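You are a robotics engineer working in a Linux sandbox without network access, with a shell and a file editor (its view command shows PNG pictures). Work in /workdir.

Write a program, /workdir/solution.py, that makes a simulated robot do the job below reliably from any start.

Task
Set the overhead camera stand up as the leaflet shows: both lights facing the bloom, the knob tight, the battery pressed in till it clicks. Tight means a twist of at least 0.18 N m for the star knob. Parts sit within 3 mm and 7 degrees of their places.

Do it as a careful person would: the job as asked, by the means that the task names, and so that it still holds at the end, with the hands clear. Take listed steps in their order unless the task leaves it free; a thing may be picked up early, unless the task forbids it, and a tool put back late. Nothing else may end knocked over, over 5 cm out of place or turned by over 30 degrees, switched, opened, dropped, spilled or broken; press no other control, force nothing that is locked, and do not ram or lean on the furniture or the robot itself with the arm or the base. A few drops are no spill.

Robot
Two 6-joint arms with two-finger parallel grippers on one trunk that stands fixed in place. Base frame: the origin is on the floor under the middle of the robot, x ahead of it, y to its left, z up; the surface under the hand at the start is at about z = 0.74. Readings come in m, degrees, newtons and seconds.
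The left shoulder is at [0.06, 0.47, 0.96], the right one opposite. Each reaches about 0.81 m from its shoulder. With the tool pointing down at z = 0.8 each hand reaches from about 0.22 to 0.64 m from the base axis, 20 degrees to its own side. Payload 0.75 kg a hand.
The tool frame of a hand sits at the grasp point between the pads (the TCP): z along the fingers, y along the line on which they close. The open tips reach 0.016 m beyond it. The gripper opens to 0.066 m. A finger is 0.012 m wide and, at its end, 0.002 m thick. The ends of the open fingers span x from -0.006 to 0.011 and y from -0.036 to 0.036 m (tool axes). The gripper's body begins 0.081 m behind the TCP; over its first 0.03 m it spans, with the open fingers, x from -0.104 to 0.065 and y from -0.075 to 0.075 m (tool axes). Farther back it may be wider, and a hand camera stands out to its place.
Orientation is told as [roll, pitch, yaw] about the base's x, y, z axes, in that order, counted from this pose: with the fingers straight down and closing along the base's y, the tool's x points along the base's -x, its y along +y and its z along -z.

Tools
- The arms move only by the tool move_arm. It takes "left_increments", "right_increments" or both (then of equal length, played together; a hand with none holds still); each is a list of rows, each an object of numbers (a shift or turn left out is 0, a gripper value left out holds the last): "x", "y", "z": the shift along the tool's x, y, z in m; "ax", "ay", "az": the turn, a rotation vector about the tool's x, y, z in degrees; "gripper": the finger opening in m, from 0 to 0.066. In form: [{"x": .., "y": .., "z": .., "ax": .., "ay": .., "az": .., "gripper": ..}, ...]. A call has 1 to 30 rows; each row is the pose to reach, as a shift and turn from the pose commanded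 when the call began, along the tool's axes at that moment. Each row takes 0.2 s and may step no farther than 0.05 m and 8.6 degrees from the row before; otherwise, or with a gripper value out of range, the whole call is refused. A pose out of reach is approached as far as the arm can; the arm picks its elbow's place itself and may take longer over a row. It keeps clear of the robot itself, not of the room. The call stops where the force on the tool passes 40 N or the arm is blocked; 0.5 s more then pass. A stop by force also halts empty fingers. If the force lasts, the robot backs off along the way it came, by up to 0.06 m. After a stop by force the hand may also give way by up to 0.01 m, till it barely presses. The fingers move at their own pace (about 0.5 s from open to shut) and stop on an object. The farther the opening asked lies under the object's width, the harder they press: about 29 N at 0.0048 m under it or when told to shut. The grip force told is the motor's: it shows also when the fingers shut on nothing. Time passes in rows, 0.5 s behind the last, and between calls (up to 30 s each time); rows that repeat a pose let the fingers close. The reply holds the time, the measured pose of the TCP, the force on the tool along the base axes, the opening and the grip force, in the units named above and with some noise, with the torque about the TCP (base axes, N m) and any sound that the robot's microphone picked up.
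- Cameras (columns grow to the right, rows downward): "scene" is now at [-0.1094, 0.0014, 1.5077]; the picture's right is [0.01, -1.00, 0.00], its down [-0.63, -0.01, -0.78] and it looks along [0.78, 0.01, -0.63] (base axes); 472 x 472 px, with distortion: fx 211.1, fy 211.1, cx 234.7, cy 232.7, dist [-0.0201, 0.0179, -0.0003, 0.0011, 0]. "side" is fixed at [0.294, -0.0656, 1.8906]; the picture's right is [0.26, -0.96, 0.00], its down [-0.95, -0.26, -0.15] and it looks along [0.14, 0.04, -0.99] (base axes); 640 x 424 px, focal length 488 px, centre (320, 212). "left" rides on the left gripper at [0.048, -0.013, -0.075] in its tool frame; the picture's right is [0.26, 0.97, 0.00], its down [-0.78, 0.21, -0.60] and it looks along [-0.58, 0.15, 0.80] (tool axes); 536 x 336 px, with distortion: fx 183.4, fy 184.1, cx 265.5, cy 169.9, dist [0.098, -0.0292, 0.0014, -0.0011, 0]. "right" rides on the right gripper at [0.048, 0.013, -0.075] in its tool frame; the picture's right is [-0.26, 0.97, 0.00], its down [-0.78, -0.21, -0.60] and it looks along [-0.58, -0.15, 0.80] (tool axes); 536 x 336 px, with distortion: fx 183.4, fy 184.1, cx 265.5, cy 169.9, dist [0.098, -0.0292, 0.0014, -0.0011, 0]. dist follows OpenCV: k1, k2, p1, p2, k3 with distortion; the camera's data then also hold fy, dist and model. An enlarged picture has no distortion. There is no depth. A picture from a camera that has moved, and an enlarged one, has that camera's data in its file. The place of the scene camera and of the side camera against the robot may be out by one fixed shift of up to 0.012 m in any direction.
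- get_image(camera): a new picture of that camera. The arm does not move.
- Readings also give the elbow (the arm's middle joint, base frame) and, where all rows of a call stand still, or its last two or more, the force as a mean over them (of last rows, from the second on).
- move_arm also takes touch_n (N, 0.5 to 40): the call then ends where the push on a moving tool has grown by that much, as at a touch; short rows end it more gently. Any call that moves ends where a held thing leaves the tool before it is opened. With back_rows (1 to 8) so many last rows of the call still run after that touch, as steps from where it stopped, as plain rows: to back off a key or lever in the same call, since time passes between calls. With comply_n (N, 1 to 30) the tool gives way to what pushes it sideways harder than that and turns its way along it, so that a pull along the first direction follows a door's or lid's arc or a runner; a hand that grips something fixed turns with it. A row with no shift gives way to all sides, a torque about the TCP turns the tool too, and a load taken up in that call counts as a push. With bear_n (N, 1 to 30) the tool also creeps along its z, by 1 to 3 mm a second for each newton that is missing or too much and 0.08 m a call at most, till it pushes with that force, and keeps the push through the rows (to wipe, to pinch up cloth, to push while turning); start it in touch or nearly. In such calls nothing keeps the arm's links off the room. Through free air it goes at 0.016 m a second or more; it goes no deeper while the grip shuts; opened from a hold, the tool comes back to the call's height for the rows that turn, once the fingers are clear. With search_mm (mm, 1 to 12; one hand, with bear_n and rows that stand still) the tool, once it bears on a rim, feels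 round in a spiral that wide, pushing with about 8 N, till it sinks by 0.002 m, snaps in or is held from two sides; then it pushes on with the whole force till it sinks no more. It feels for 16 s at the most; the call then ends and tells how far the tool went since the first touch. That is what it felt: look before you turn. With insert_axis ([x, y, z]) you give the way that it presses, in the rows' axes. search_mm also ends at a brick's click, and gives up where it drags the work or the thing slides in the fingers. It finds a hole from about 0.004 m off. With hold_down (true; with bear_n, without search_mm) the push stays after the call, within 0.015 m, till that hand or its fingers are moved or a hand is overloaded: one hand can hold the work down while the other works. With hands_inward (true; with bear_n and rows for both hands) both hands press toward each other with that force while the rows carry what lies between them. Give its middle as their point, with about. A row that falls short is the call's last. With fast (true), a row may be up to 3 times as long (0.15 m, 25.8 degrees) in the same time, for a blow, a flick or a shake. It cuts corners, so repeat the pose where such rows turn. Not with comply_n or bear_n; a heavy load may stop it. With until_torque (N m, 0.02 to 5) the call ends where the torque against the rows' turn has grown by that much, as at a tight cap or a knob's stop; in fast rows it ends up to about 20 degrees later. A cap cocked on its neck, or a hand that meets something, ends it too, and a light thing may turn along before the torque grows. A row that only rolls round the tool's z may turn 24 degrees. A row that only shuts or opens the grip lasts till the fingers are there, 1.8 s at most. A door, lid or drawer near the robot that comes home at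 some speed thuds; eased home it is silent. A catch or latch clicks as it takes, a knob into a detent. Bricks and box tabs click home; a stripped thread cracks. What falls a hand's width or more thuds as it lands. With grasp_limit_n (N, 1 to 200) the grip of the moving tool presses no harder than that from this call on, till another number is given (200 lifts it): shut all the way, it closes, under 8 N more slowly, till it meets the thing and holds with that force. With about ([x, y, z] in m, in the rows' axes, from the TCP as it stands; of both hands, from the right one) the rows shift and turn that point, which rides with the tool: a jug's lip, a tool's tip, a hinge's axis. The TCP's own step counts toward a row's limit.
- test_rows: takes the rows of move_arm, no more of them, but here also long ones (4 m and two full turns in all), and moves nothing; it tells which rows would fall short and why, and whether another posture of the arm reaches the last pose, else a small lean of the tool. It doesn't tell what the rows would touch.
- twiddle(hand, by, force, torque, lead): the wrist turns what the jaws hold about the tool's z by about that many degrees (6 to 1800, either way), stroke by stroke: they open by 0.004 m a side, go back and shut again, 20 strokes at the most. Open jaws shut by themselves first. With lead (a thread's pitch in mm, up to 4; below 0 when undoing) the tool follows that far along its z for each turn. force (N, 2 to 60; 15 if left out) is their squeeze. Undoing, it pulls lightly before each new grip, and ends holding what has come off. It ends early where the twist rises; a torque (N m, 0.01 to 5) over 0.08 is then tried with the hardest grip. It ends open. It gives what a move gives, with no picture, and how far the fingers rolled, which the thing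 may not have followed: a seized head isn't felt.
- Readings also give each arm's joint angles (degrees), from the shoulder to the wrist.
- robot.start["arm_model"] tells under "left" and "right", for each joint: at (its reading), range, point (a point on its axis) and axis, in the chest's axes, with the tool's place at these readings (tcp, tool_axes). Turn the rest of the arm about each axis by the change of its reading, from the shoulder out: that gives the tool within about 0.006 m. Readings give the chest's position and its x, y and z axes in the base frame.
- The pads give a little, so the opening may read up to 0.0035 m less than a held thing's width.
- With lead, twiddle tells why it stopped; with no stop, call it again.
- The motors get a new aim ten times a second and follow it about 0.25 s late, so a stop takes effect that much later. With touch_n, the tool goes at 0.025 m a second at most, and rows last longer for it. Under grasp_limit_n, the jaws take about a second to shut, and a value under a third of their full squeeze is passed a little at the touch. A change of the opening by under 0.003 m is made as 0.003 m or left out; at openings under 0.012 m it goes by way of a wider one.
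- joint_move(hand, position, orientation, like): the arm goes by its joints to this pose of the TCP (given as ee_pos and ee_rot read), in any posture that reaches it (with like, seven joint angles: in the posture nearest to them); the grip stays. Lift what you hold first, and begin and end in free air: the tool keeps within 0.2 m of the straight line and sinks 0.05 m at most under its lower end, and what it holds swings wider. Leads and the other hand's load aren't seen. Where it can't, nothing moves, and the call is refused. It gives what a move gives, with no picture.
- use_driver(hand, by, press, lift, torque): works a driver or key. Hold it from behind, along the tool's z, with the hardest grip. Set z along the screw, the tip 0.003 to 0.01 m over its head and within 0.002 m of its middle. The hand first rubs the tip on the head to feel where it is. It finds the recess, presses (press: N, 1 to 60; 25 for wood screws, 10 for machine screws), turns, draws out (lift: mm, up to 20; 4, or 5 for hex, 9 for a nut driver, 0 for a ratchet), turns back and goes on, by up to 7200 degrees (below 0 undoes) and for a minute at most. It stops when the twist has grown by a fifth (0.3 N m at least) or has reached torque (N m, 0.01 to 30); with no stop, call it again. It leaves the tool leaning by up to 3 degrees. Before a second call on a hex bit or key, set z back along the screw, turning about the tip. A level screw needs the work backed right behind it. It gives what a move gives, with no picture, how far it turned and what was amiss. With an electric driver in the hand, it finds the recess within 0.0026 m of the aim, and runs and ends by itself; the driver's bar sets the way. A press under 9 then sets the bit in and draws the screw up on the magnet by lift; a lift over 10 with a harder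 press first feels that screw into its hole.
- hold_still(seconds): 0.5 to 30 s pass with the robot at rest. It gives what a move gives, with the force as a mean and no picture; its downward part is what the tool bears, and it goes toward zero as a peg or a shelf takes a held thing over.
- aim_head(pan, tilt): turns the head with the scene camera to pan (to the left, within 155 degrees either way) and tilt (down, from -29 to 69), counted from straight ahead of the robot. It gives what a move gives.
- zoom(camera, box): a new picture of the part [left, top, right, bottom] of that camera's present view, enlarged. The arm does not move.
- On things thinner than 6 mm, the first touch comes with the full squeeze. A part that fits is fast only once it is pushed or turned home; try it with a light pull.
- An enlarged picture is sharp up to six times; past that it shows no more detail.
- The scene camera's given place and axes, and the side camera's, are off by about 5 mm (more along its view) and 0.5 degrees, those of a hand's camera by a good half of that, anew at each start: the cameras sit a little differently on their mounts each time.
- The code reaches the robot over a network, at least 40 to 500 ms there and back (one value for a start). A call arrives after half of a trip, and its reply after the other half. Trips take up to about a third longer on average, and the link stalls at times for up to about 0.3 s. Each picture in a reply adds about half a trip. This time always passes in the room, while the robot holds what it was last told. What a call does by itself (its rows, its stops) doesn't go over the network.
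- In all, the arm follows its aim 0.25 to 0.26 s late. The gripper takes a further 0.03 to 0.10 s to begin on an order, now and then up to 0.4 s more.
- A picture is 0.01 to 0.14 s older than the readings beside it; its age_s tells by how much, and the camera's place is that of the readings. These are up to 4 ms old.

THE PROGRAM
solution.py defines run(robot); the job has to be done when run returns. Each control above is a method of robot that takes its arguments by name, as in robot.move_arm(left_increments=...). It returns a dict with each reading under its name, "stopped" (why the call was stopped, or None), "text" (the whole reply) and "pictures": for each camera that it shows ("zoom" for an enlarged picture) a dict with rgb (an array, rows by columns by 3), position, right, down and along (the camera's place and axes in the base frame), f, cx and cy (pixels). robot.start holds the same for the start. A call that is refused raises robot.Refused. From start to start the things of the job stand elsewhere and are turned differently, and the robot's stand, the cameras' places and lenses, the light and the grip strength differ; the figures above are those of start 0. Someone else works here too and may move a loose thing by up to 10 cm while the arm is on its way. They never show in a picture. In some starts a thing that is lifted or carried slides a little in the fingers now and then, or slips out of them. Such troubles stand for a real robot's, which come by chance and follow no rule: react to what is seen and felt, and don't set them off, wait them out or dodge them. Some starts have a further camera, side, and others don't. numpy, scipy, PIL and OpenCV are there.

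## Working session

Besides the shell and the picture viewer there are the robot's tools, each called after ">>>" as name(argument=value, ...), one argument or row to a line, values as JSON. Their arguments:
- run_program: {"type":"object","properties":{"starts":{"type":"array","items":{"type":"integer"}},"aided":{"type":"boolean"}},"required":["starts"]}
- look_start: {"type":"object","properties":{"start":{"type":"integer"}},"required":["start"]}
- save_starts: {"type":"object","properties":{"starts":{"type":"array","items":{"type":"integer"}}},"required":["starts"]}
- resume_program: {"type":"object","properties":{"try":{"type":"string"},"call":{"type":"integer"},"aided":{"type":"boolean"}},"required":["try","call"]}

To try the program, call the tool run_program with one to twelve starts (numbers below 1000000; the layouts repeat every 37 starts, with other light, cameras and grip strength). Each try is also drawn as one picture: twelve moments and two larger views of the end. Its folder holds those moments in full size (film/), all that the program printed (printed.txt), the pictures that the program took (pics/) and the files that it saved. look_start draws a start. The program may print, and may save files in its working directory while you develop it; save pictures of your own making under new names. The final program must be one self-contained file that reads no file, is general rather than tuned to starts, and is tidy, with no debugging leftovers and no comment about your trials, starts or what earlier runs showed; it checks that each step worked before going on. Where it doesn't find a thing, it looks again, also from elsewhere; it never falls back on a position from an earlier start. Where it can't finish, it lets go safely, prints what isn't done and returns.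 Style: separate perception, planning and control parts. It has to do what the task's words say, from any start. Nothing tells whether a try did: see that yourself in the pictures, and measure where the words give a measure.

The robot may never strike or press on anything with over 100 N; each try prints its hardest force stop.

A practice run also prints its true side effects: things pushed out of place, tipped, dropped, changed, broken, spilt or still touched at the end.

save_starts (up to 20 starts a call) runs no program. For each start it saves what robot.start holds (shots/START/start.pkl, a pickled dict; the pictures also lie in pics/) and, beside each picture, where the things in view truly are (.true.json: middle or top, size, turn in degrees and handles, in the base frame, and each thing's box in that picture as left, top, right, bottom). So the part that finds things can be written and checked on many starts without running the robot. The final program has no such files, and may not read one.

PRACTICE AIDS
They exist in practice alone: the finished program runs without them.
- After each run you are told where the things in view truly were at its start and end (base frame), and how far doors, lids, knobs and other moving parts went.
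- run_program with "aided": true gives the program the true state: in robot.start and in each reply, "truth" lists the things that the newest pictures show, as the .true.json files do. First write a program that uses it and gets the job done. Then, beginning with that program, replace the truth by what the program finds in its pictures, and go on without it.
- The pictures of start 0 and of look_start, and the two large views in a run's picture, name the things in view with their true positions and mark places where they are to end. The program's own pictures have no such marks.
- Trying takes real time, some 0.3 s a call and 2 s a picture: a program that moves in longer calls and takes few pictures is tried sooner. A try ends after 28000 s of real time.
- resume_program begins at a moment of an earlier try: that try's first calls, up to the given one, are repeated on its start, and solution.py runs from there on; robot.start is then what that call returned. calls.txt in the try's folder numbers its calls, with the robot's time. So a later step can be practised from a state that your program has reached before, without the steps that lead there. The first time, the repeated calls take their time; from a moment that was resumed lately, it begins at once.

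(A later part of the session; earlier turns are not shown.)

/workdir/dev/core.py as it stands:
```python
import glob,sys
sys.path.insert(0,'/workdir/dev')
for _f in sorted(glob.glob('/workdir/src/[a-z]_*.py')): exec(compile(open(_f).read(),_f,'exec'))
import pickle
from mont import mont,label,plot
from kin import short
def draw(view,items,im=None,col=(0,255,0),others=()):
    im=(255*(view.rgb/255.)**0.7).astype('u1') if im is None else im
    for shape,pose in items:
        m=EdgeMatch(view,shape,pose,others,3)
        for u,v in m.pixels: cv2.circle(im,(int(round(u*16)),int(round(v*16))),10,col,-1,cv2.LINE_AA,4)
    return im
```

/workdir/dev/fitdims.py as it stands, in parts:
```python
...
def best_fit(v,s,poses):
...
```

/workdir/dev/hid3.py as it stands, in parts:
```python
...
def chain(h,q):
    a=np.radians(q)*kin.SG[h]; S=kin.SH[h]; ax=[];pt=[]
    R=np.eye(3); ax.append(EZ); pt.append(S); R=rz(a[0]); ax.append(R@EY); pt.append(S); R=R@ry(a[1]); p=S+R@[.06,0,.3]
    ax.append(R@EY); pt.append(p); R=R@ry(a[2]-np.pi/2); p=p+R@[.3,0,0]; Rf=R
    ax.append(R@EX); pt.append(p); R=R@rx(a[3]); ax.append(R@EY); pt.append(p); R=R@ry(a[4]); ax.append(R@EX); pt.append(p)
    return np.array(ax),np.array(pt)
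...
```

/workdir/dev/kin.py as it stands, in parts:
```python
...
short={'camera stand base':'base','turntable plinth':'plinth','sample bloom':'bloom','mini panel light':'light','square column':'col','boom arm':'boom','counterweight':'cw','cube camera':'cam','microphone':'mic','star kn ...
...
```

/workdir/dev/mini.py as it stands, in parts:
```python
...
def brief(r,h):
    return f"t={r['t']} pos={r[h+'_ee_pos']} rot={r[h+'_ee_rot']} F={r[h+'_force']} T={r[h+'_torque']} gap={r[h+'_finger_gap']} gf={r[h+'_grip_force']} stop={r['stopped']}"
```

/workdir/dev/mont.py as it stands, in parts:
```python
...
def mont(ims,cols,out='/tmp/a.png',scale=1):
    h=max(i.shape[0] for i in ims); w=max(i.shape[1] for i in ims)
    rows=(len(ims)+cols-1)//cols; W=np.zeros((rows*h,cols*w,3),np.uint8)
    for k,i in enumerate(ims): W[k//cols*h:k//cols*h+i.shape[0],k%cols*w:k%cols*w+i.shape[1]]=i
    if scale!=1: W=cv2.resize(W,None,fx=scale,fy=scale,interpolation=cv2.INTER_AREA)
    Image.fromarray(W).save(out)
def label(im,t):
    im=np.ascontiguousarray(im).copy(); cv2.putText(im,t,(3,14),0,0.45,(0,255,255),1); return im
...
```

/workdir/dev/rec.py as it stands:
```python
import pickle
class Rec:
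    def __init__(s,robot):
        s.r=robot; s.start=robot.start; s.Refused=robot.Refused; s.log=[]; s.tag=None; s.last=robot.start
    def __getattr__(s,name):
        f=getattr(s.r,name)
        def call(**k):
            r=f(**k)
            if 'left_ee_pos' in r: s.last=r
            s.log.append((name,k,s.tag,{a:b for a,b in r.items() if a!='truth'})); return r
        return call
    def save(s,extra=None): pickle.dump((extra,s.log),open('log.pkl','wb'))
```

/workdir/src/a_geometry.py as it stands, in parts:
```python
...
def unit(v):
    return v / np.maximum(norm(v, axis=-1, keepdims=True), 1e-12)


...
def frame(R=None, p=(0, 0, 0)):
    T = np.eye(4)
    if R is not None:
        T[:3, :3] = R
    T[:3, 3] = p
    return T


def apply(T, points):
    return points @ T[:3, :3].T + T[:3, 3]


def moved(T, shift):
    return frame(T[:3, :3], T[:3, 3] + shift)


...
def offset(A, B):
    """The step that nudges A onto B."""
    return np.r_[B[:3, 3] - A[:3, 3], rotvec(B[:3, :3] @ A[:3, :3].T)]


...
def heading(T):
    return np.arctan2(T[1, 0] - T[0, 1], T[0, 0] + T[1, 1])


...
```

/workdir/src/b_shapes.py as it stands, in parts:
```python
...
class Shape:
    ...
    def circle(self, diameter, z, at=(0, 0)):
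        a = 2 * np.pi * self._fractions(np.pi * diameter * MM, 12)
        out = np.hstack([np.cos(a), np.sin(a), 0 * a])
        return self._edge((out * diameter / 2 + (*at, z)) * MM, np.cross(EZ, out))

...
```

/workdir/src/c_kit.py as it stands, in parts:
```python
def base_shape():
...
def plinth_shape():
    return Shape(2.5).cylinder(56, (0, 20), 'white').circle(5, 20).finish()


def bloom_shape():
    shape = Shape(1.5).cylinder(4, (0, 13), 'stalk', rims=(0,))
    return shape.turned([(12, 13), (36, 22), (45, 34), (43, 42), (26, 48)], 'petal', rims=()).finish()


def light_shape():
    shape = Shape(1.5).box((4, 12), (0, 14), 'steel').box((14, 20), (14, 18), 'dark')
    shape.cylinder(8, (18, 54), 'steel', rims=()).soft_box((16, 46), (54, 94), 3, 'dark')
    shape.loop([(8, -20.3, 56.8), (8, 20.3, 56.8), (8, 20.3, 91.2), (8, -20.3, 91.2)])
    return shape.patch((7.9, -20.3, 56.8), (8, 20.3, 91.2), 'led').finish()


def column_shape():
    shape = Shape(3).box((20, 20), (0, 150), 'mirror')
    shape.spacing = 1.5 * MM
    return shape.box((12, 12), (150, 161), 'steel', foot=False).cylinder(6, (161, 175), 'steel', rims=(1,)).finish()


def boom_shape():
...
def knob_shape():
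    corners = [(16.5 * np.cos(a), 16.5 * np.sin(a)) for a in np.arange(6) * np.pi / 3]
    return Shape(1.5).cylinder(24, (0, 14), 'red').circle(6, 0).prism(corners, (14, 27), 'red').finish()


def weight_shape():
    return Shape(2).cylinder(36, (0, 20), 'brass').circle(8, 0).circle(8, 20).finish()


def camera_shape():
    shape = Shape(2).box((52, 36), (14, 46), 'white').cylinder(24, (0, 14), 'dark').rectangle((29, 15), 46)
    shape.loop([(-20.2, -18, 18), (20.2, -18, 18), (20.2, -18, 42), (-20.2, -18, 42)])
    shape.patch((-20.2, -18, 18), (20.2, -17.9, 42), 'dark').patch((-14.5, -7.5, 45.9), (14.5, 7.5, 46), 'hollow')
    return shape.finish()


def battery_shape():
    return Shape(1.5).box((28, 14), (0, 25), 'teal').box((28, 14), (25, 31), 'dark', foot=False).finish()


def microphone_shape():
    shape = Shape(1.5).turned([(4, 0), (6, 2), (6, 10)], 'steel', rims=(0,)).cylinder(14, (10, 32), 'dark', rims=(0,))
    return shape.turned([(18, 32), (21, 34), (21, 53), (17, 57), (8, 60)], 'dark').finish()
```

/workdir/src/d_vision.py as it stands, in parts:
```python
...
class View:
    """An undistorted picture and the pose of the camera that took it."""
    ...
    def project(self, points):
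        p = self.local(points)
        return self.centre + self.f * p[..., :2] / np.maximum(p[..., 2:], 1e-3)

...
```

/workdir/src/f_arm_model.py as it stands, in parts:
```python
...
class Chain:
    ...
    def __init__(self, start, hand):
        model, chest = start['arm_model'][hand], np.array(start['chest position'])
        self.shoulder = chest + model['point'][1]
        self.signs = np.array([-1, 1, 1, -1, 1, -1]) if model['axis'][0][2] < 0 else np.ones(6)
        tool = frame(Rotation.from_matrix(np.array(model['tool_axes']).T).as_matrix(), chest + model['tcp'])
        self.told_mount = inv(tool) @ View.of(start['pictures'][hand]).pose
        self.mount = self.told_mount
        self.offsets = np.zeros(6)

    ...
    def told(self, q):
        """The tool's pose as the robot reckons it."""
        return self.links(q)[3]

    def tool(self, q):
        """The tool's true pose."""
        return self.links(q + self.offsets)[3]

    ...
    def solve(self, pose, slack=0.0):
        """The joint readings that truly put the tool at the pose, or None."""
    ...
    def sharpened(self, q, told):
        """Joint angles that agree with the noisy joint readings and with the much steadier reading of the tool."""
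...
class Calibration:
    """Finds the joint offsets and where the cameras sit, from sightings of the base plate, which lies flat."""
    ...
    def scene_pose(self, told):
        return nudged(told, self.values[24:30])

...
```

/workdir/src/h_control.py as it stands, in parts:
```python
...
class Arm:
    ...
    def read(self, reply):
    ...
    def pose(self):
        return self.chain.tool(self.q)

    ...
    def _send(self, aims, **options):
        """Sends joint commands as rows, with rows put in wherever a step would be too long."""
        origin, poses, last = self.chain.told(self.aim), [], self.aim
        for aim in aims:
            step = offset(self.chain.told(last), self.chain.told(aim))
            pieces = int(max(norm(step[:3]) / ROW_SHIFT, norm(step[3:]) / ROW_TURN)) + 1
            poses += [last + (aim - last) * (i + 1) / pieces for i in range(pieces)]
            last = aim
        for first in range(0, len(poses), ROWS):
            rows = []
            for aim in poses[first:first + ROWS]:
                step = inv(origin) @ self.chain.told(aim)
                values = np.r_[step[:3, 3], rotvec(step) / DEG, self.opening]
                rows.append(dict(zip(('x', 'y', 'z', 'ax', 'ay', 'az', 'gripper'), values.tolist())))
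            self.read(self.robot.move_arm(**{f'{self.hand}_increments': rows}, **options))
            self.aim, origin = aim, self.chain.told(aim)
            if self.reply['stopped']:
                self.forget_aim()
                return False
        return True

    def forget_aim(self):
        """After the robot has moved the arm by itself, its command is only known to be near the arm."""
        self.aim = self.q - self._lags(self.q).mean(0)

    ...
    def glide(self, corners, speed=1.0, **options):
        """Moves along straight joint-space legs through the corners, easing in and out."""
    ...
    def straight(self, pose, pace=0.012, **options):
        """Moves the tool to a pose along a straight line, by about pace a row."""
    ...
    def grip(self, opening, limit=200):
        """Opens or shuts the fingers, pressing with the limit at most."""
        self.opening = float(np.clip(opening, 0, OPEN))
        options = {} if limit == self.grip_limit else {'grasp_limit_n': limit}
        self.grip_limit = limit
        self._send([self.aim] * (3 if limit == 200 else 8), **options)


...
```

View /tmp/a.png

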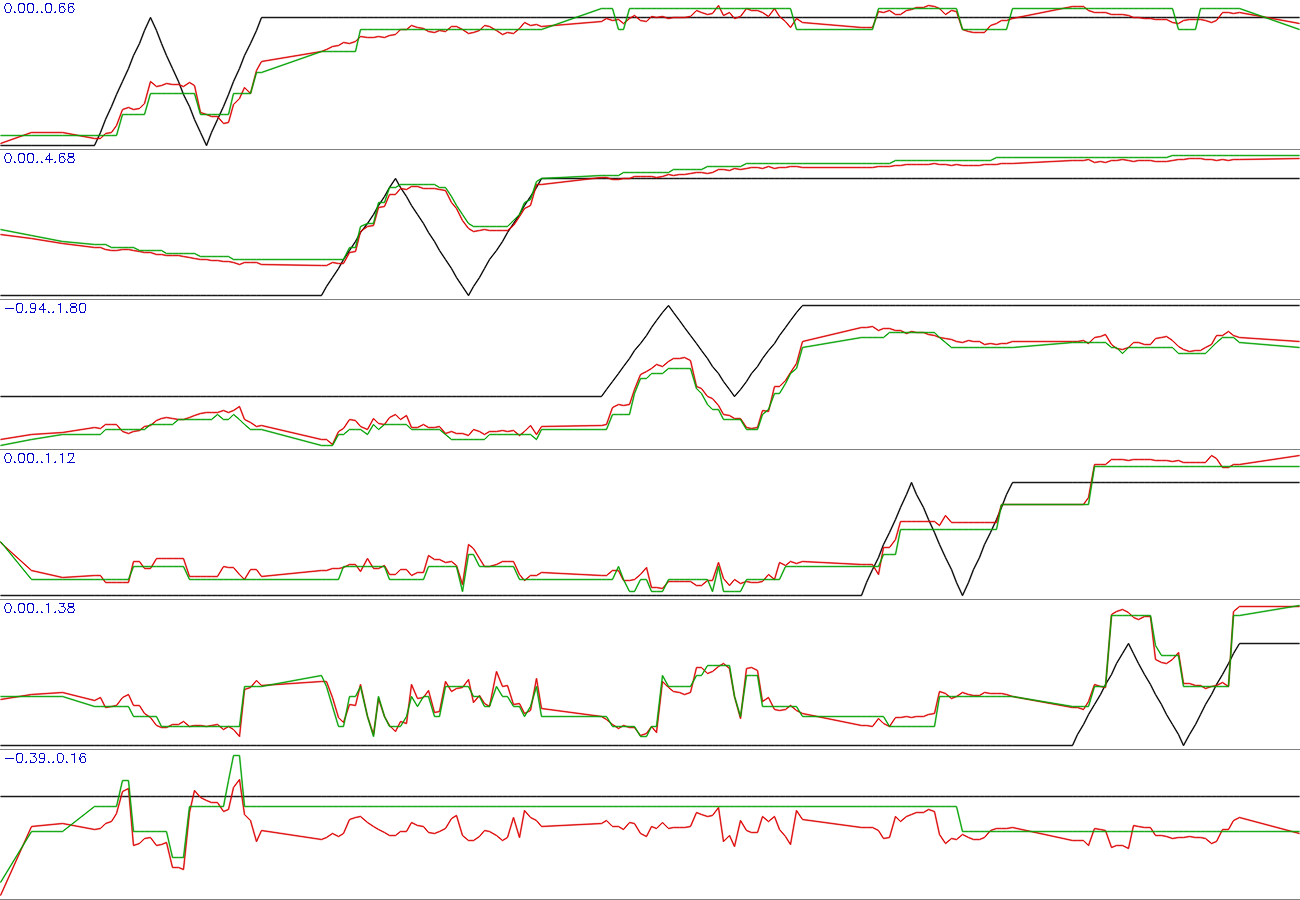

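```bash
cd /workdir
cat > dev/exp.py <<'E'
from core import *
from rec import Rec
import fitdims
np.set_printoptions(precision=2,suppress=True,linewidth=200)
K=np.array([1e3,1e3,1e3,57.3,57.3,57.3])
SH=dict(base=base_shape(),plinth=plinth_shape(),bloom=bloom_shape(),light=light_shape(),col=column_shape(),boom=boom_shape(),knob=knob_shape(),cw=weight_shape(),cam=camera_shape(),bat=battery_shape(),mic=microphone_shape())
park={'left':frame(DOWNWARD,[0.25,0.55,1.15]),'right':frame(DOWNWARD,[0.25,-0.5,1.15])}
class X:
    def __init__(s,robot,state=None):
        s.robot=robot; s.log=open('log.txt','w'); s.rng=np.random.default_rng(2); s.pics=[]
        if state is None:
            s.arms={h:Arm(robot,h) for h in HANDS}; s.start=robot.start
        else:
            s.__dict__.update(pickle.load(open(state,'rb')))
            for a in s.arms.values(): a.robot=robot
    def save(s,name):
        for a in s.arms.values(): a.robot=None
        pickle.dump({k:v for k,v in s.__dict__.items() if k not in('robot','log','pics')},open(name+'.pkl','wb'))
        for a in s.arms.values(): a.robot=s.robot
        s.P('saved',name,'calls',len(s.robot.log))
    def P(s,*a): print(*a,file=s.log,flush=True)
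    def goto(s,h,M,**k):
        q=s.arms[h].chain.solve(M)
        if q is None: raise Exception('unreachable %s'%M)
        return s.arms[h].glide([q],**k)
    def shot(s,h,Xp,k):
        a=s.arms[h]; p=s.start['pictures'][h]; l=apply(inv(a.pose@a.chain.mount),Xp); u,v=p['cx']+p['f']*l[0]/l[2],p['cy']+p['f']*l[1]/l[2]
        w,hh=536/k/2,336/k/2; u=np.clip(u,w,536-w); v=np.clip(v,hh,336-hh)
        r=s.robot.zoom(camera=h,box=[u-w,v-hh,u+w,v+hh]); V=View.of(r['pictures']['zoom'])
        q=a.chain.sharpened(a.q,V.pose@inv(a.chain.told_mount)); V.pose=a.chain.tool(q)@a.chain.mount; return V,q
    def scene(s,Xp,k=6,cam='scene'):
        p=s.start['pictures'][cam]; V=View.of(p); u,v=V.project(Xp); W,H=V.size; w,hh=W/k/2,H/k/2; u=np.clip(u,w,W-w); v=np.clip(v,hh,H-hh)
        r=s.robot.zoom(camera=cam,box=[u-w,v-hh,u+w,v+hh]); s.tr=r.get('truth',[]); return View.of(r['pictures']['zoom'])
    def truth(s,name,near=None):
        tr=s.robot.get_image(camera='side')['truth']+s.robot.get_image(camera='scene')['truth']
        L=[t for t in tr if short.get(t['name'])==name]
        return L[0] if near is None else min(L,key=lambda t:norm(np.array(t['centre'])-near))
    def tpose(s,name,near=None):
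        t=s.truth(name,near); H=SH[name].corners[:,2].max()
        return frame(rz(t['yaw']*DEG),np.array(t['centre'])-[0,0,H/2])
    def calibrate(s):
        B=s.tpose('base'); c=B[:3,3]+[0,0,0.02]; s.cal=Calibration({h:a.chain for h,a in s.arms.items()},B); s.cal.spreads[30:34]=[1e-3,1e-3,0.5e-3,0.01]
        for h in HANDS: s.goto(h,park[h])
        for h in HANDS:
            n=0; rng=s.rng
            while n<8:
                R=rz(rng.uniform(-3,3))@ry(rng.uniform(-1.0,0.7))@rx(rng.uniform(-.4,.4))@DOWNWARD
                p=c-R@np.array([rng.uniform(-0.02,0.02),0,rng.uniform(0.24,0.3)]); M=frame(R,p)
                if p[2]<1.0 or s.arms[h].chain.solve(M) is None: continue
                n+=1; s.goto(h,M); V,q=s.shot(h,c,2); f=fitdims.best_fit(V,SH['base'],[s.cal.base_pose])
                if f.support>0.6: s.cal.add(h,q,V,f)
            s.goto(h,park[h])
    def over(s,h,M,z=1.02):
        a=s.arms[h]; p=a.pose
        if p[2,3]<z-0.01:
            for zz in np.arange(z,p[2,3],-0.01):
                q=a.chain.solve(moved(p,(zz-p[2,3])*EZ))
                if q is not None: a.straight(a.chain.tool(q),pace=0.03); break
        for zz in np.arange(max(z,M[2,3]+0.001),M[2,3],-0.01):
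            q=a.chain.solve(moved(M,(zz-M[2,3])*EZ))
            if q is not None: a.glide([q]); break
        a.straight(M,pace=0.025)
    def tilted(s,h,p,yaws,lift=0.05,least=0):
        """tool poses at p with closing axis at one of the yaws (of y), least tilt about the closing axis"""
        for t in sorted(np.arange(-80,81,5),key=abs):
            if abs(t)<least: continue
            for y in yaws:
                M=frame(rz(y)@ry(t*DEG)@DOWNWARD,p)
                if all(s.arms[h].chain.solve(moved(M,d*EZ)) is not None for d in (-0.01,lift)): yield M
    def pick(s,h,M,width,limit=200):
        a=s.arms[h]; a.opening=min(OPEN,width+0.02); s.over(h,M@frame(None,[0,0,-0.05])); a.straight(M); a.straight(M)
        s.P('pick err',offset(a.pose,M)*K); a.grip(0,limit); s.P('gap',a.gap,a.reply[h+'_grip_force']); return a.pose
    def note(s,h,tag):
        a=s.arms[h]; r=a.reply; s.P(tag,'t',r['t'],a.pose[:3,3]*1e3,'F',a.force,'T',a.torque,'gap',a.gap,'|',r['stopped'],'|',r['text'].split('head pan')[1][20:].replace('\n',' '),'|',r['text'].split('t:')[0].replace('\n',' '))
    def search(s,h,bear=10,mm=6,rows=3):
        a=s.arms[h]; ax=(a.pose[:3,:3].T@-EZ).tolist()
        a.read(s.robot.move_arm(**{h+'_increments':[{}]*rows},bear_n=bear,search_mm=mm,insert_axis=ax)); a.forget_aim(); s.note(h,'search')
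    def resync(s,h):
        a=s.arms[h]; T=a.chain.told(a.q); rpy=Rotation.from_matrix(T[:3,:3]@DOWNWARD).as_euler('xyz',degrees=True); q0=a.q
        a.read(s.robot.joint_move(hand=h,position=T[:3,3].tolist(),orientation=rpy.tolist(),like=np.insert(a.q*a.chain.signs/DEG,2,0).tolist()))
        s.P('resync',(a.aim-q0)/DEG,(a.q-q0)/DEG); a.aim=q0; s.note(h,'  jm')
    def snap(s,tag,Xp,h=None):
        s.pics.append(label(s.scene(Xp).rgb,tag))
        if h: s.pics.append(label(s.shot(h,Xp,2)[0].rgb,tag))
E
cat > solution.py <<'E'
import sys; sys.path.insert(0,'/workdir/dev')
from exp import *
def run(robot):
    robot=Rec(robot); out={}; x=X(robot)
    try: go(x,out)
    finally:
        robot.save(out)
        if x.pics: mont(x.pics,4,'m.png',0.7)
def go(x,out):
    x.calibrate(); L,Rr=x.arms['left'],x.arms['right']; out['grip']=[]
    eye=np.array(x.start['pictures']['scene']['position'])
    for g in (0.066,):
      for roll in (0,45,90,135,-45,-90):
        p=np.array([0.30,0.0,1.18]); z=np.array([0,-1.,0]); v=unit(p-eye); R=np.stack([v,np.cross(z,v),z],1)@rz(roll*DEG); M=frame(R,p)
        q=L.chain.solve(M)
        if q is None: continue
        L.glide([q]); V=x.scene(apply(M,np.array([0,0,-0.09])),2.5); out['grip'].append((roll,V.rgb,V.f,V.centre+0.5,inv(L.pose)@x.cal.scene_pose(V.pose),L.gap))
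        V=x.scene(apply(M,np.array([0,0,-0.03])),6); out['grip'].append((roll,V.rgb,V.f,V.centre+0.5,inv(L.pose)@x.cal.scene_pose(V.pose),L.gap))
    x.goto('left',park['left'])
    # slide base
    B=x.tpose('base'); y=heading(B); p=apply(B,np.array([0,0.065,0.038]))
    M=next(x.tilted('left',p,[y+k*np.pi/2 for k in range(4)])); x.pick('left',M,0.035)
    L.straight(moved(L.pose,[-0.06,0.03,0]),pace=0.006,learn=False); x.note('left','slid'); L.grip(OPEN); L.straight(moved(L.pose,0.06*EZ)); x.over('left',park['left'])
    B=x.tpose('base'); x.P(B); x.save('s1')
    for name,zg,w,dest,depth,off in (('plinth',0.016,0.056,(0,-0.04,0.010),0.006,(2,0)),('col',0.135,0.02,(0,0.065,0.010),0.035,(-1.5,1.5))):
        T=x.tpose(name); y=heading(T); D=B@frame(None,dest)
        ok=False
        for M in x.tilted('left',T[:3,3]+zg*EZ,[y+k*np.pi/2 for k in range(4)],0.05):
            for k in range(4):
                G=D@frame(rz(k*np.pi/2))@inv(T)@M
                if all(L.chain.solve(moved(G,d*EZ)) is not None for d in (0,depth+0.02)): ok=True; break
            if ok: break
        x.P(name,'tool z',M[:3,2],G[:3,2])
        x.pick('left',M,w); L.straight(moved(L.pose,0.045*EZ)); x.snap(name+' lifted',L.pose[:3,3],'left')
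        H=moved(G,[off[0]*MM,off[1]*MM,depth+0.004]); x.over('left',H,1.0); L.straight(H); x.P('hover',offset(G,L.pose)*K,x.truth(name)); x.note('left','hover')
        x.search('left'); x.P('after',offset(G,L.pose)*K,x.truth(name)); x.snap(name+' in',D[:3,3],'left')
        L.grip(min(OPEN,w+0.02)); x.note('left','open'); L.straight(moved(L.pose,0.05*EZ),learn=False); x.resync('left'); x.P(x.truth(name))
    x.over('left',park['left']); x.save('s2')
E
```

```text
(no output)
```

>>> run_program(
  starts=[9],
  aided=true,
)

```text
start 9: the program ran to its end; ended at 292 s after 142 calls; force stops 0; side effects: none; picture: runs/012_start9/film.png
truly, at the start (base frame, m): camera stand base middle [0.409, 0.078, 0.762], turned 176.0 degrees; turntable plinth middle [0.311, 0.321, 0.768], turned -88.0 degrees; sample bloom middle [0.307, 0.406, 0.769], turned -88.0 degrees; mini panel light middle [0.505, -0.169, 0.791], turned -88.0 degrees; mini panel light middle [0.44, -0.415, 0.748], turned 143.0 degrees; square column middle [0.489, 0.363, 0.845], turned -88.0 degrees; boom arm middle [0.402, 0.48, 0.772], turned -88.0 degrees; counterweight middle [0.441, 0.295, 0.768], turned -40.0 degrees; cube camera middle [0.334, -0.414, 0.763], turned 174.0 degrees; microphone middle [0.389, -0.124, 0.769], turned -89.0 degrees; star knob middle [0.409, 0.541, 0.753], turned 109.0 degrees; camera battery middle [0.494, -0.333, 0.765], turned 39.0 degrees; stand parts board middle [0.407, 0.4, 0.764], turned -88.0 degrees; camera gear board middle [0.437, -0.232, 0.753], turned -88.0 degrees
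truly, at the end (base frame, m): camera stand base middle [0.363, 0.11, 0.762], turned 172.0 degrees; turntable plinth middle [0.369, 0.15, 0.76], turned 172.0 degrees; sample bloom middle [0.31, 0.406, 0.769], turned -87.0 degrees; mini panel light middle [0.505, -0.169, 0.791], turned -88.0 degrees; mini panel light middle [0.44, -0.415, 0.748], turned 143.0 degrees; square column middle [0.341, 0.028, 0.865], turned 171.0 degrees; boom arm middle [0.404, 0.48, 0.772], turned -87.0 degrees; counterweight middle [0.444, 0.296, 0.768], turned -40.0 degrees; cube camera middle [0.334, -0.414, 0.763], turned 174.0 degrees; microphone middle [0.389, -0.124, 0.769], turned -89.0 degrees; star knob middle [0.409, 0.541, 0.753], turned 109.0 degrees; camera battery middle [0.494, -0.333, 0.765], turned 39.0 degrees
```

```bash
cd /workdir && cat runs/012_start9/log.txt | cut -c1-420; cat > /tmp/s.py <<'E'
import sys; sys.path.insert(0,'/workdir/dev')
from core import *
out,log=pickle.load(open('/workdir/runs/012_start9/log.pkl','rb'))
ims=[]
for roll,rgb,f,c,P,gap in out['grip']:
    V=View(rgb,f,*c,P); im=(255*(rgb/255.)**0.5).astype('u1').copy()
    R=rz(-roll*DEG); u=R[:,1]
    st=0.05 if f<900 else 0.02
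    for z in np.arange(-0.25,0.021,st/2).round(3):
        for w in np.arange(-0.14,0.141,st/2).round(3):
            p=V.project(u*w+z*EZ); big=abs(z)<1e-6 or abs(w)<1e-6
            cv2.circle(im,tuple(np.round(p).astype(int)),2 if big else 1,(255,0,0) if big else (0,255,0),-1)
    ims.append(label(im,'%d u=%s'%(roll,u.round(1))))
mont(ims,4)
E
python3 /tmp/s.py
```

```text
pick err [ 0.86  2.66 -3.98  0.53  0.29 -1.01]
gap 0.0344 32.4
slid t 184.3 [351.48  43.51 781.87] F [ 11.6 -12.4  -0.4] T [ 0.29  0.07 -0.46] gap 0.0349 | None |  | 
[[-0.99 -0.14  0.    0.36]
 [ 0.14 -0.99  0.    0.11]
 [ 0.    0.    1.    0.74]
 [ 0.    0.    0.    1.  ]]
saved s1 calls 85
plinth tool z [ 0.  0. -1.] [ 0.  0. -1.]
pick err [-0.04  1.32 -1.36  0.26 -0.01  0.19]
gap 0.0552 32.7
hover [ 1.05 -0.12  9.03 -0.15  0.03 -0.16] {'name': 'turntable plinth', 'centre': [0.37, 0.151, 0.766], 'size': [0.056, 0.056, 0.02], 'yaw': 172.0, 'tilt': 0, 'foot_top_z': [0.756, 0.776]}
hover t 221.9 [369.61 149.49 774.53] F [ 2.5 -1.9  1.8] T [0.13 0.17 0.04] gap 0.0552 | None |  | 
search t 230.8 [368.08 147.91 768.52] F [ 2.5 -2.6  2.1] T [0.24 0.23 0.08] gap 0.0552 | stopped in row 3 (left hand): it sank and bears again, or is held from two sides; the commanded pose is now the measured one | stopped in row 3 (left hand): it sank and bears again, or is held from two sides; the commanded pose is now the measured one | 
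after [-0.48 -1.7   3.02 -0.72 -0.94 -0.15] {'name': 'turntable plinth', 'centre': [0.368, 0.15, 0.76], 'size': [0.056, 0.056, 0.02], 'yaw': 172.0, 'tilt': 1, 'foot_top_z': [0.75, 0.771]}
open t 232.8 [367.7  147.38 768.64] F [ 0.   0.9 -1. ] T [-0.12 -0.19 -0.05] gap 0.0659 | None |  | 
resync [ 0.06 -1.94 -0.38 -0.06  0.04 -0.19] [-0.06  0.24 -0.08  0.04  0.12 -0.08]
  jm t 235.4 [366.83 148.98 815.26] F [-0.7  0.8  3. ] T [-0.01 -0.01 -0.03] gap 0.0659 | None |  | 
{'name': 'turntable plinth', 'centre': [0.369, 0.15, 0.76], 'size': [0.056, 0.056, 0.02], 'yaw': 172.0, 'tilt': 0, 'foot_top_z': [0.75, 0.77]}
col tool z [ 0.  0. -1.] [ 0.  0. -1.]
pick err [ 1.48 -0.32  1.3   0.02 -0.29  0.03]
gap 0.0193 33.4
hover [-0.78  2.02 35.95  0.07  0.03  0.11] {'name': 'square column', 'centre': [0.351, 0.049, 0.873], 'size': [0.02, 0.02, 0.175], 'yaw': 172.0, 'tilt': 0, 'foot_top_z': [0.786, 0.961]}
hover t 259.1 [353.18  47.66 920.45] F [-6.5  8.4 -3.2] T [-0.15 -0.14 -0.04] gap 0.0193 | None |  | 
search t 276.7 [363.06  46.96 915.47] F [-5.   8.4  9.6] T [ 0.22  0.16 -0.02] gap 0.0193 | None |  | 
after [ 9.11  1.33 30.97 -0.98 -0.82  1.99] {'name': 'square column', 'centre': [0.359, 0.049, 0.873], 'size': [0.02, 0.02, 0.175], 'yaw': 173.0, 'tilt': 4, 'foot_top_z': [0.785, 0.961]}
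open t 278.6 [362.01  46.79 905.28] F [ 0.6 -1.2  1.3] T [0.2  0.05 0.  ] gap 0.0405 | None |  | 
resync [ 0.08 -4.48 -1.25  0.21  0.58 -0.06] [-0.01  0.24  0.01 -0.03  0.18 -0.01]
  jm t 281.2 [361.11  47.37 933.35] F [ 1.6 -1.7  4.3] T [0.18 0.1  0.  ] gap 0.0405 | None |  | 
{'name': 'square column', 'centre': [0.354, 0.042, 0.872], 'size': [0.02, 0.02, 0.175], 'yaw': -179.0, 'tilt': 4, 'foot_top_z': [0.784, 0.96]}
saved s2 calls 142
```

View /workdir/runs/012_start9/m.png

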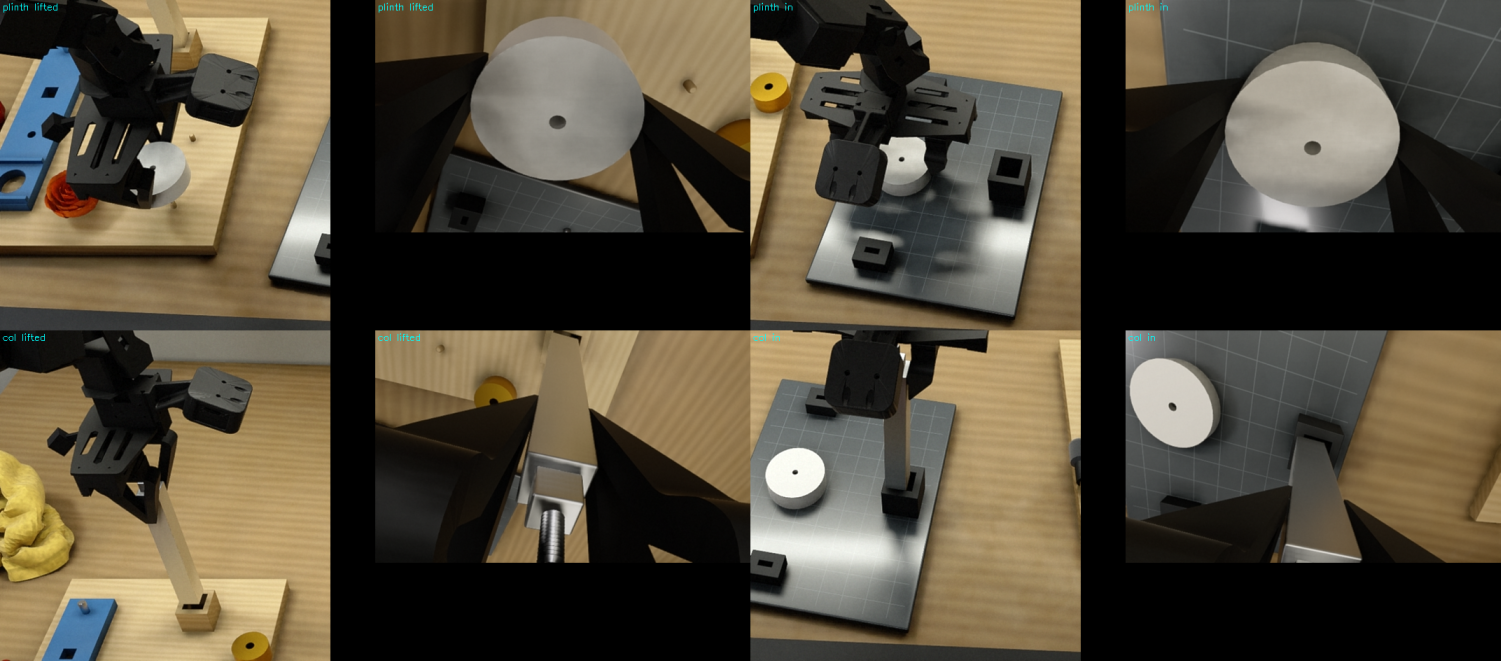

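View /tmp/a.png

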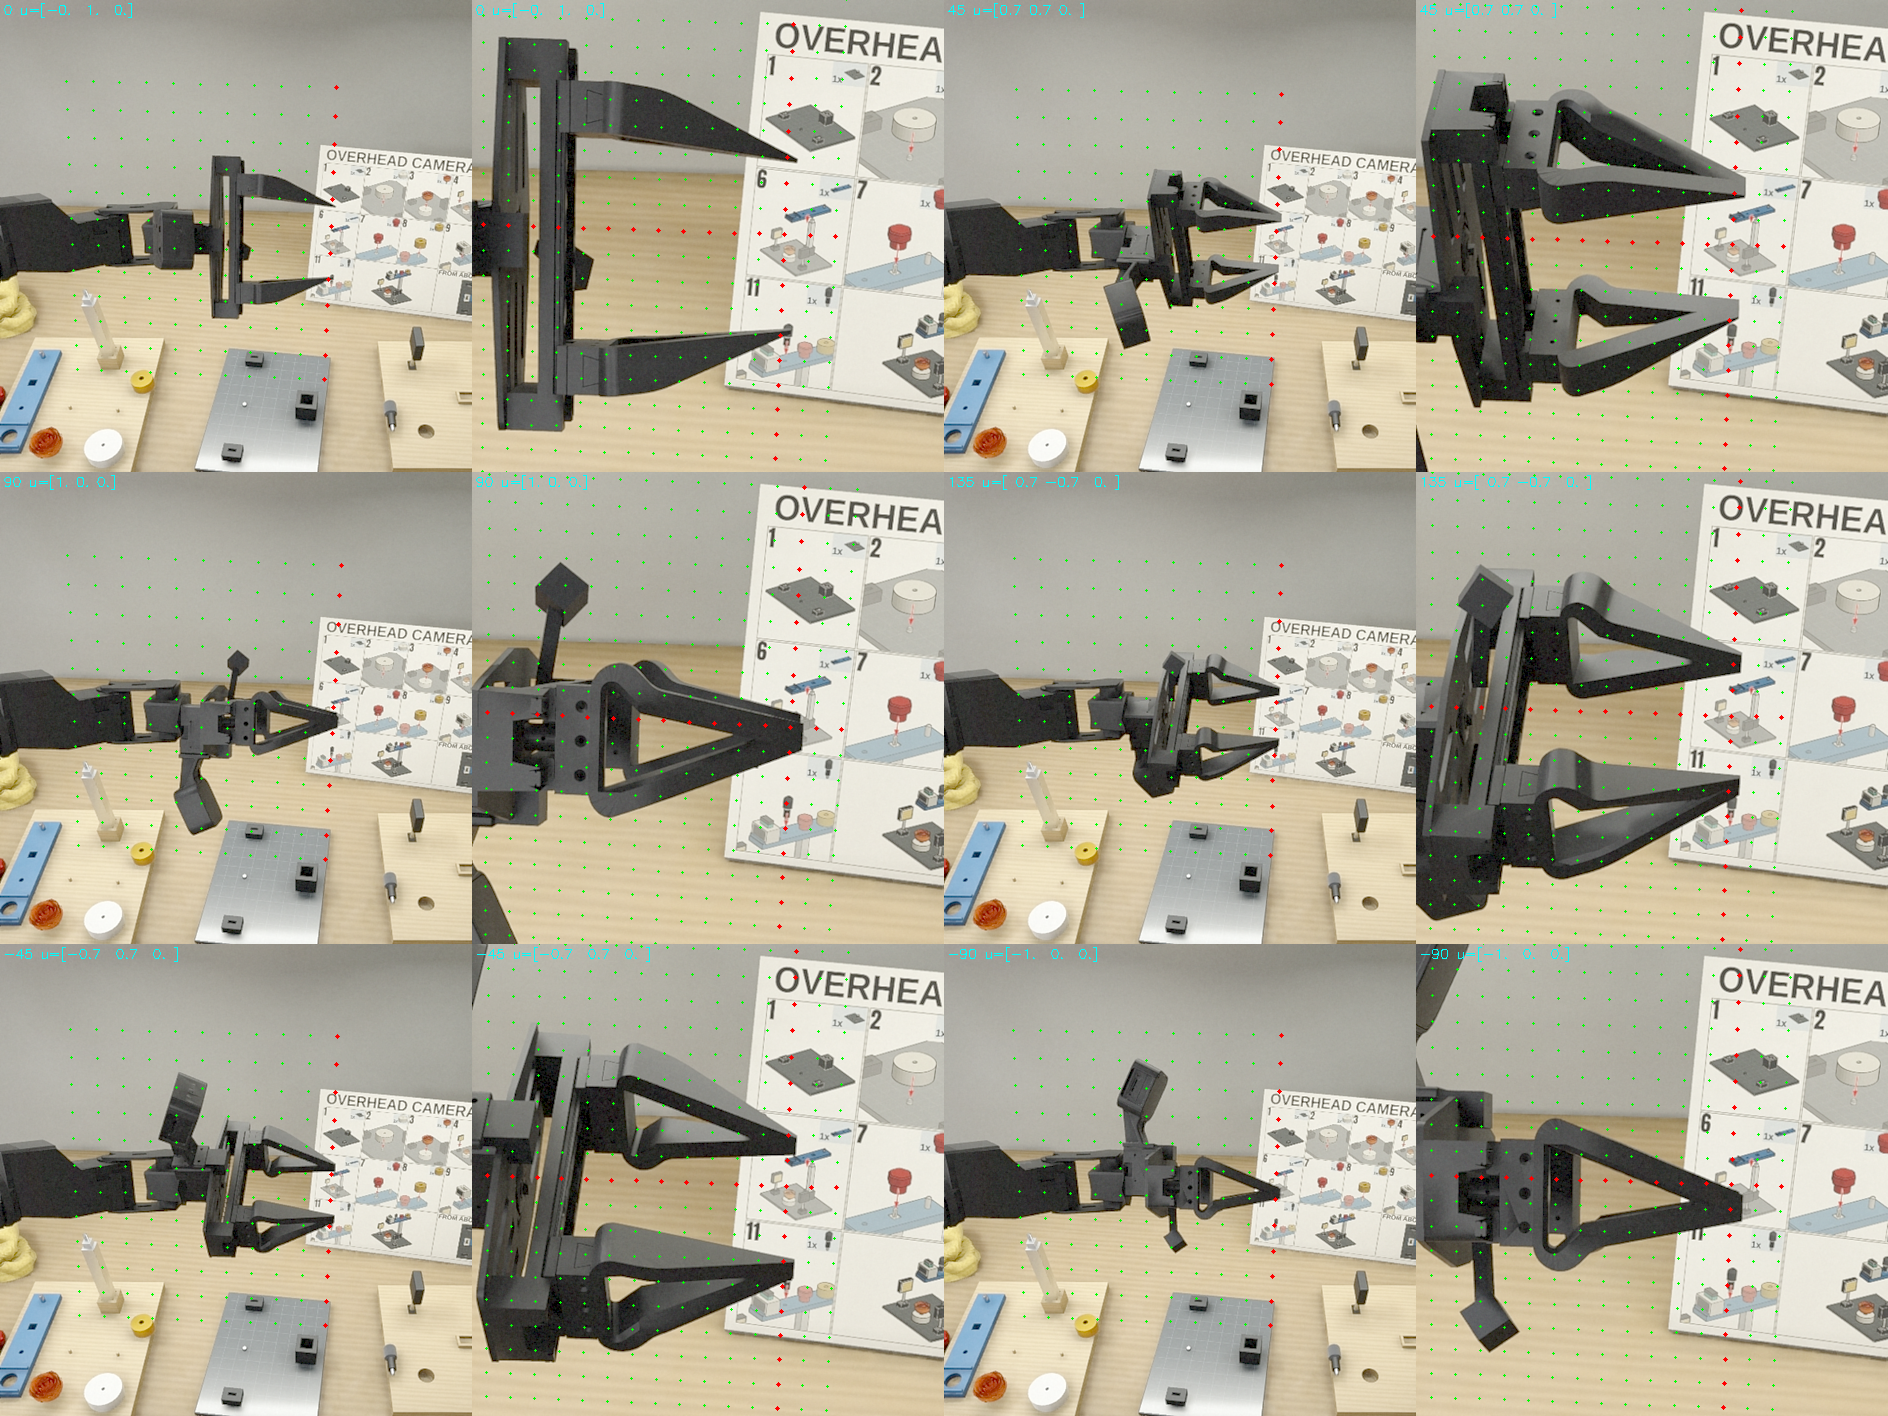

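```bash
cd /workdir && cat > /tmp/s.py <<'E'
import sys; sys.path.insert(0,'/workdir/dev')
from core import *
from scipy.optimize import least_squares
out,log=pickle.load(open('/workdir/runs/011_start9/log.pkl','rb'))
ims=[]
for tag,g,rgb,f,c,P,gap in out['grip']:
    if tag not in('own',): continue
    V=View(rgb,f,*c,P); im=(255*(rgb/255.)**0.5).astype('u1').copy()
    im=cv2.resize(im,None,fx=1.6,fy=1.6)
    for s in (1,-1):
      for z,col in ((0,(255,0,0)),(4,(0,255,0)),(8,(0,0,255)),(12,(255,255,0)),(16,(255,0,255))):
        for x in (-6,0,6):
            p=(V.project(np.array([x*MM,s*gap/2,z*MM]))+0.5)*1.6-0.5
            cv2.circle(im,tuple(np.round(p).astype(int)),1,col,-1)
    ims.append(label(im,str(gap)))
mont(ims,2)
E
python3 /tmp/s.py && echo ok
```

```text
ok
```

View /tmp/a.png

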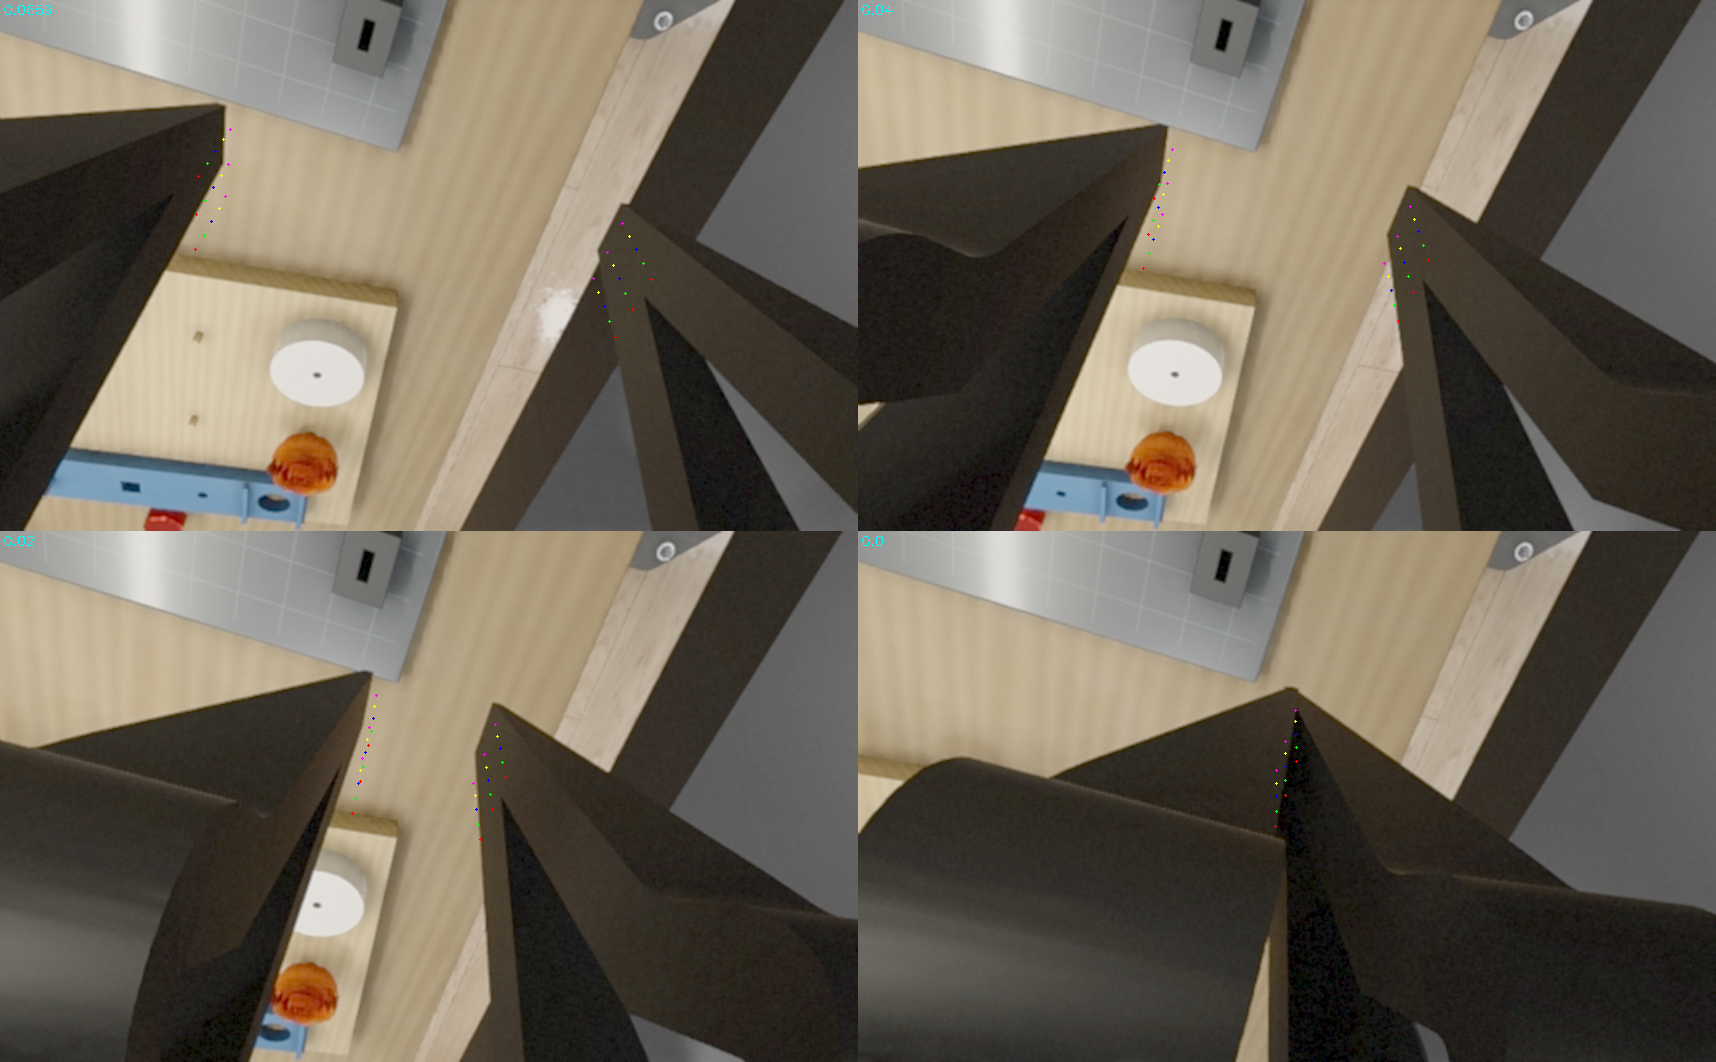

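```bash
cd /workdir
sed -n 83,88p runs/012_start9/calls.txt | cut -c1-200
cat >> dev/exp.py <<'E'
    def plan(s,h,T,D,c,azs,phis,syms,depth,lift=0.03):
        a=s.arms[h]
        for phi in phis:
          for az in azs:
            for flip in (0,np.pi):
              G=frame(rz(az)@ry(phi*DEG)@DOWNWARD@rz(flip),c)@frame(None,[-0.003,0,-0.010]); M=T@G
              if any(a.chain.solve(P) is None for P in (M,moved(M,lift*EZ),M@frame(None,[0,0,-0.05]))): continue
              for sy in syms:
                E=D@frame(rz(sy))@G
                if all(a.chain.solve(P) is not None for P in (E,moved(E,(depth+0.012)*EZ),E@frame(None,[0,0,-0.04]))): return M,E,D@frame(rz(sy))
        raise Exception('no plan')
    def job(s,h,name,T,D,c,w,azs,phis,syms,depth,lift=0.03,limit=200,off=(0,0),release=True,z=1.03):
        a=s.arms[h]; M,E,D=s.plan(h,T,D,np.array(c)*MM,azs,phis,syms,depth,lift); s.P('==',name,'tool z',M[:3,2],E[:3,2])
        s.pick(h,M,w,limit); a.straight(moved(a.pose,lift*EZ),pace=0.006); s.snap(name+' lifted',a.pose[:3,3],h)
        H=moved(E,(depth+0.004)*EZ); s.over(h,H,z); a.straight(H); t=s.truth(name,D[:3,3]); s.P('hover',offset(E,a.pose)*K,t['centre'],t['yaw'],t['tilt'])
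        Hh=SH[name].corners[:,2].max(); want=apply(D,np.array([0,0,Hh/2]))
        e=want-t['centre']; e[2]=0; now=a.pose; E=moved(now,e+[off[0]*MM,off[1]*MM,D[2,3]-t['foot_top_z'][0]]); H=moved(E,(depth+0.002)*EZ)
        for i in range(4):
            a.straight(H)
            if norm(offset(a.pose,H)[:2])<0.5*MM: break
        s.P('settled',i,offset(E,a.pose)*K); s.note(h,'hover')
        a.straight(moved(E,(depth-0.004)*EZ),pace=0.001,learn=False); s.P('down',offset(E,a.pose)*K); s.note(h,'down')
        if offset(E,a.pose)[2]>depth-0.0025 and name!='knob':
            s.search(h,8,3); s.P('after',offset(E,a.pose)*K); a.aim=a.q.copy() if a.reply['stopped'] else a.aim
        if name!='knob':
            a.straight(moved(a.pose,(-offset(E,a.pose)[2]-0.002)*EZ),pace=0.003,learn=False); s.P('home',offset(E,a.pose)*K); s.note(h,'home')
        t=s.truth(name,D[:3,3]); s.P(t['centre'],t['yaw'],t['tilt'],t['foot_top_z'],'want',want*1e3); s.snap(name+' in',D[:3,3],h)
        if release: s.release(h,w); t=s.truth(name,D[:3,3]); s.P('released',t['centre'],t['yaw'],t['tilt'],t['foot_top_z'])
    def release(s,h,w):
        a=s.arms[h]; a.grip(min(OPEN,w+0.016)); s.note(h,'open'); a.straight(a.pose@frame(None,[0,0,-0.04]),learn=False); s.resync(h)
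E
cat > solution.py <<'E'
import sys; sys.path.insert(0,'/workdir/dev')
from exp import *
def run(robot):
    robot=Rec(robot); out={}; x=X(robot,'/workdir/runs/012_start9/s1.pkl')
    try: go(x,out)
    finally:
        robot.save(out)
        if x.pics: mont(x.pics,6,'m.png',0.55)
def go(x,out):
    L,Rr=x.arms['left'],x.arms['right']; B=x.tpose('base'); Q=np.arange(4)*np.pi/2; A=np.arange(8)*np.pi/4
    at=lambda *p: B@frame(None,np.array(p)*MM)
    x.job('left','plinth',x.tpose('plinth'),at(0,-40,10),(0,0,11),0.056,A,(0,15),A,0.006,z=0.9)
    x.job('left','bloom',x.tpose('bloom'),at(0,-40,17),(0,0,33),0.048,A,(0,15),A,0.012,limit=10,z=0.9)
    x.job('left','col',x.tpose('col'),at(0,65,10),(0,0,70),0.02,Q,(-55,55,-65,65),Q,0.035,lift=0.045,z=0.92)
    x.over('left',park['left'],1.1)
    C=x.tpose('col'); x.P(C); top=C[2,3]+0.150-TABLE
    Db=at(0,65-27.5,top*1e3)
    x.job('left','boom',x.tpose('boom'),Db,(0,15,7),0.048,[np.pi/2],(0,15,-15,30,-30),[0],0.011,z=1.02)
    x.over('left',park['left'],1.1); x.save('s3')
    x.job('left','knob',x.tpose('knob'),Db@frame(None,[0,0.0275,0.012]),(0,0,21),0.03,np.arange(6)*np.pi/3,(0,),A,0.013,release=False)
    x.save('s4')
    for i in range(3):
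        L.read(x.robot.twiddle(hand='left',by=720,force=15,torque=0.25,lead=1.0)); x.note('left','twiddle'); x.P(L.reply['text'][:600]); x.P(x.truth('knob')); x.snap('tw',L.pose[:3,3])
E
```

```text
83 198.4 s move_arm
84 198.5 s get_image
85 198.6 s get_image
86 198.7 s get_image
87 198.9 s get_image
88 203.3 s move_arm
```

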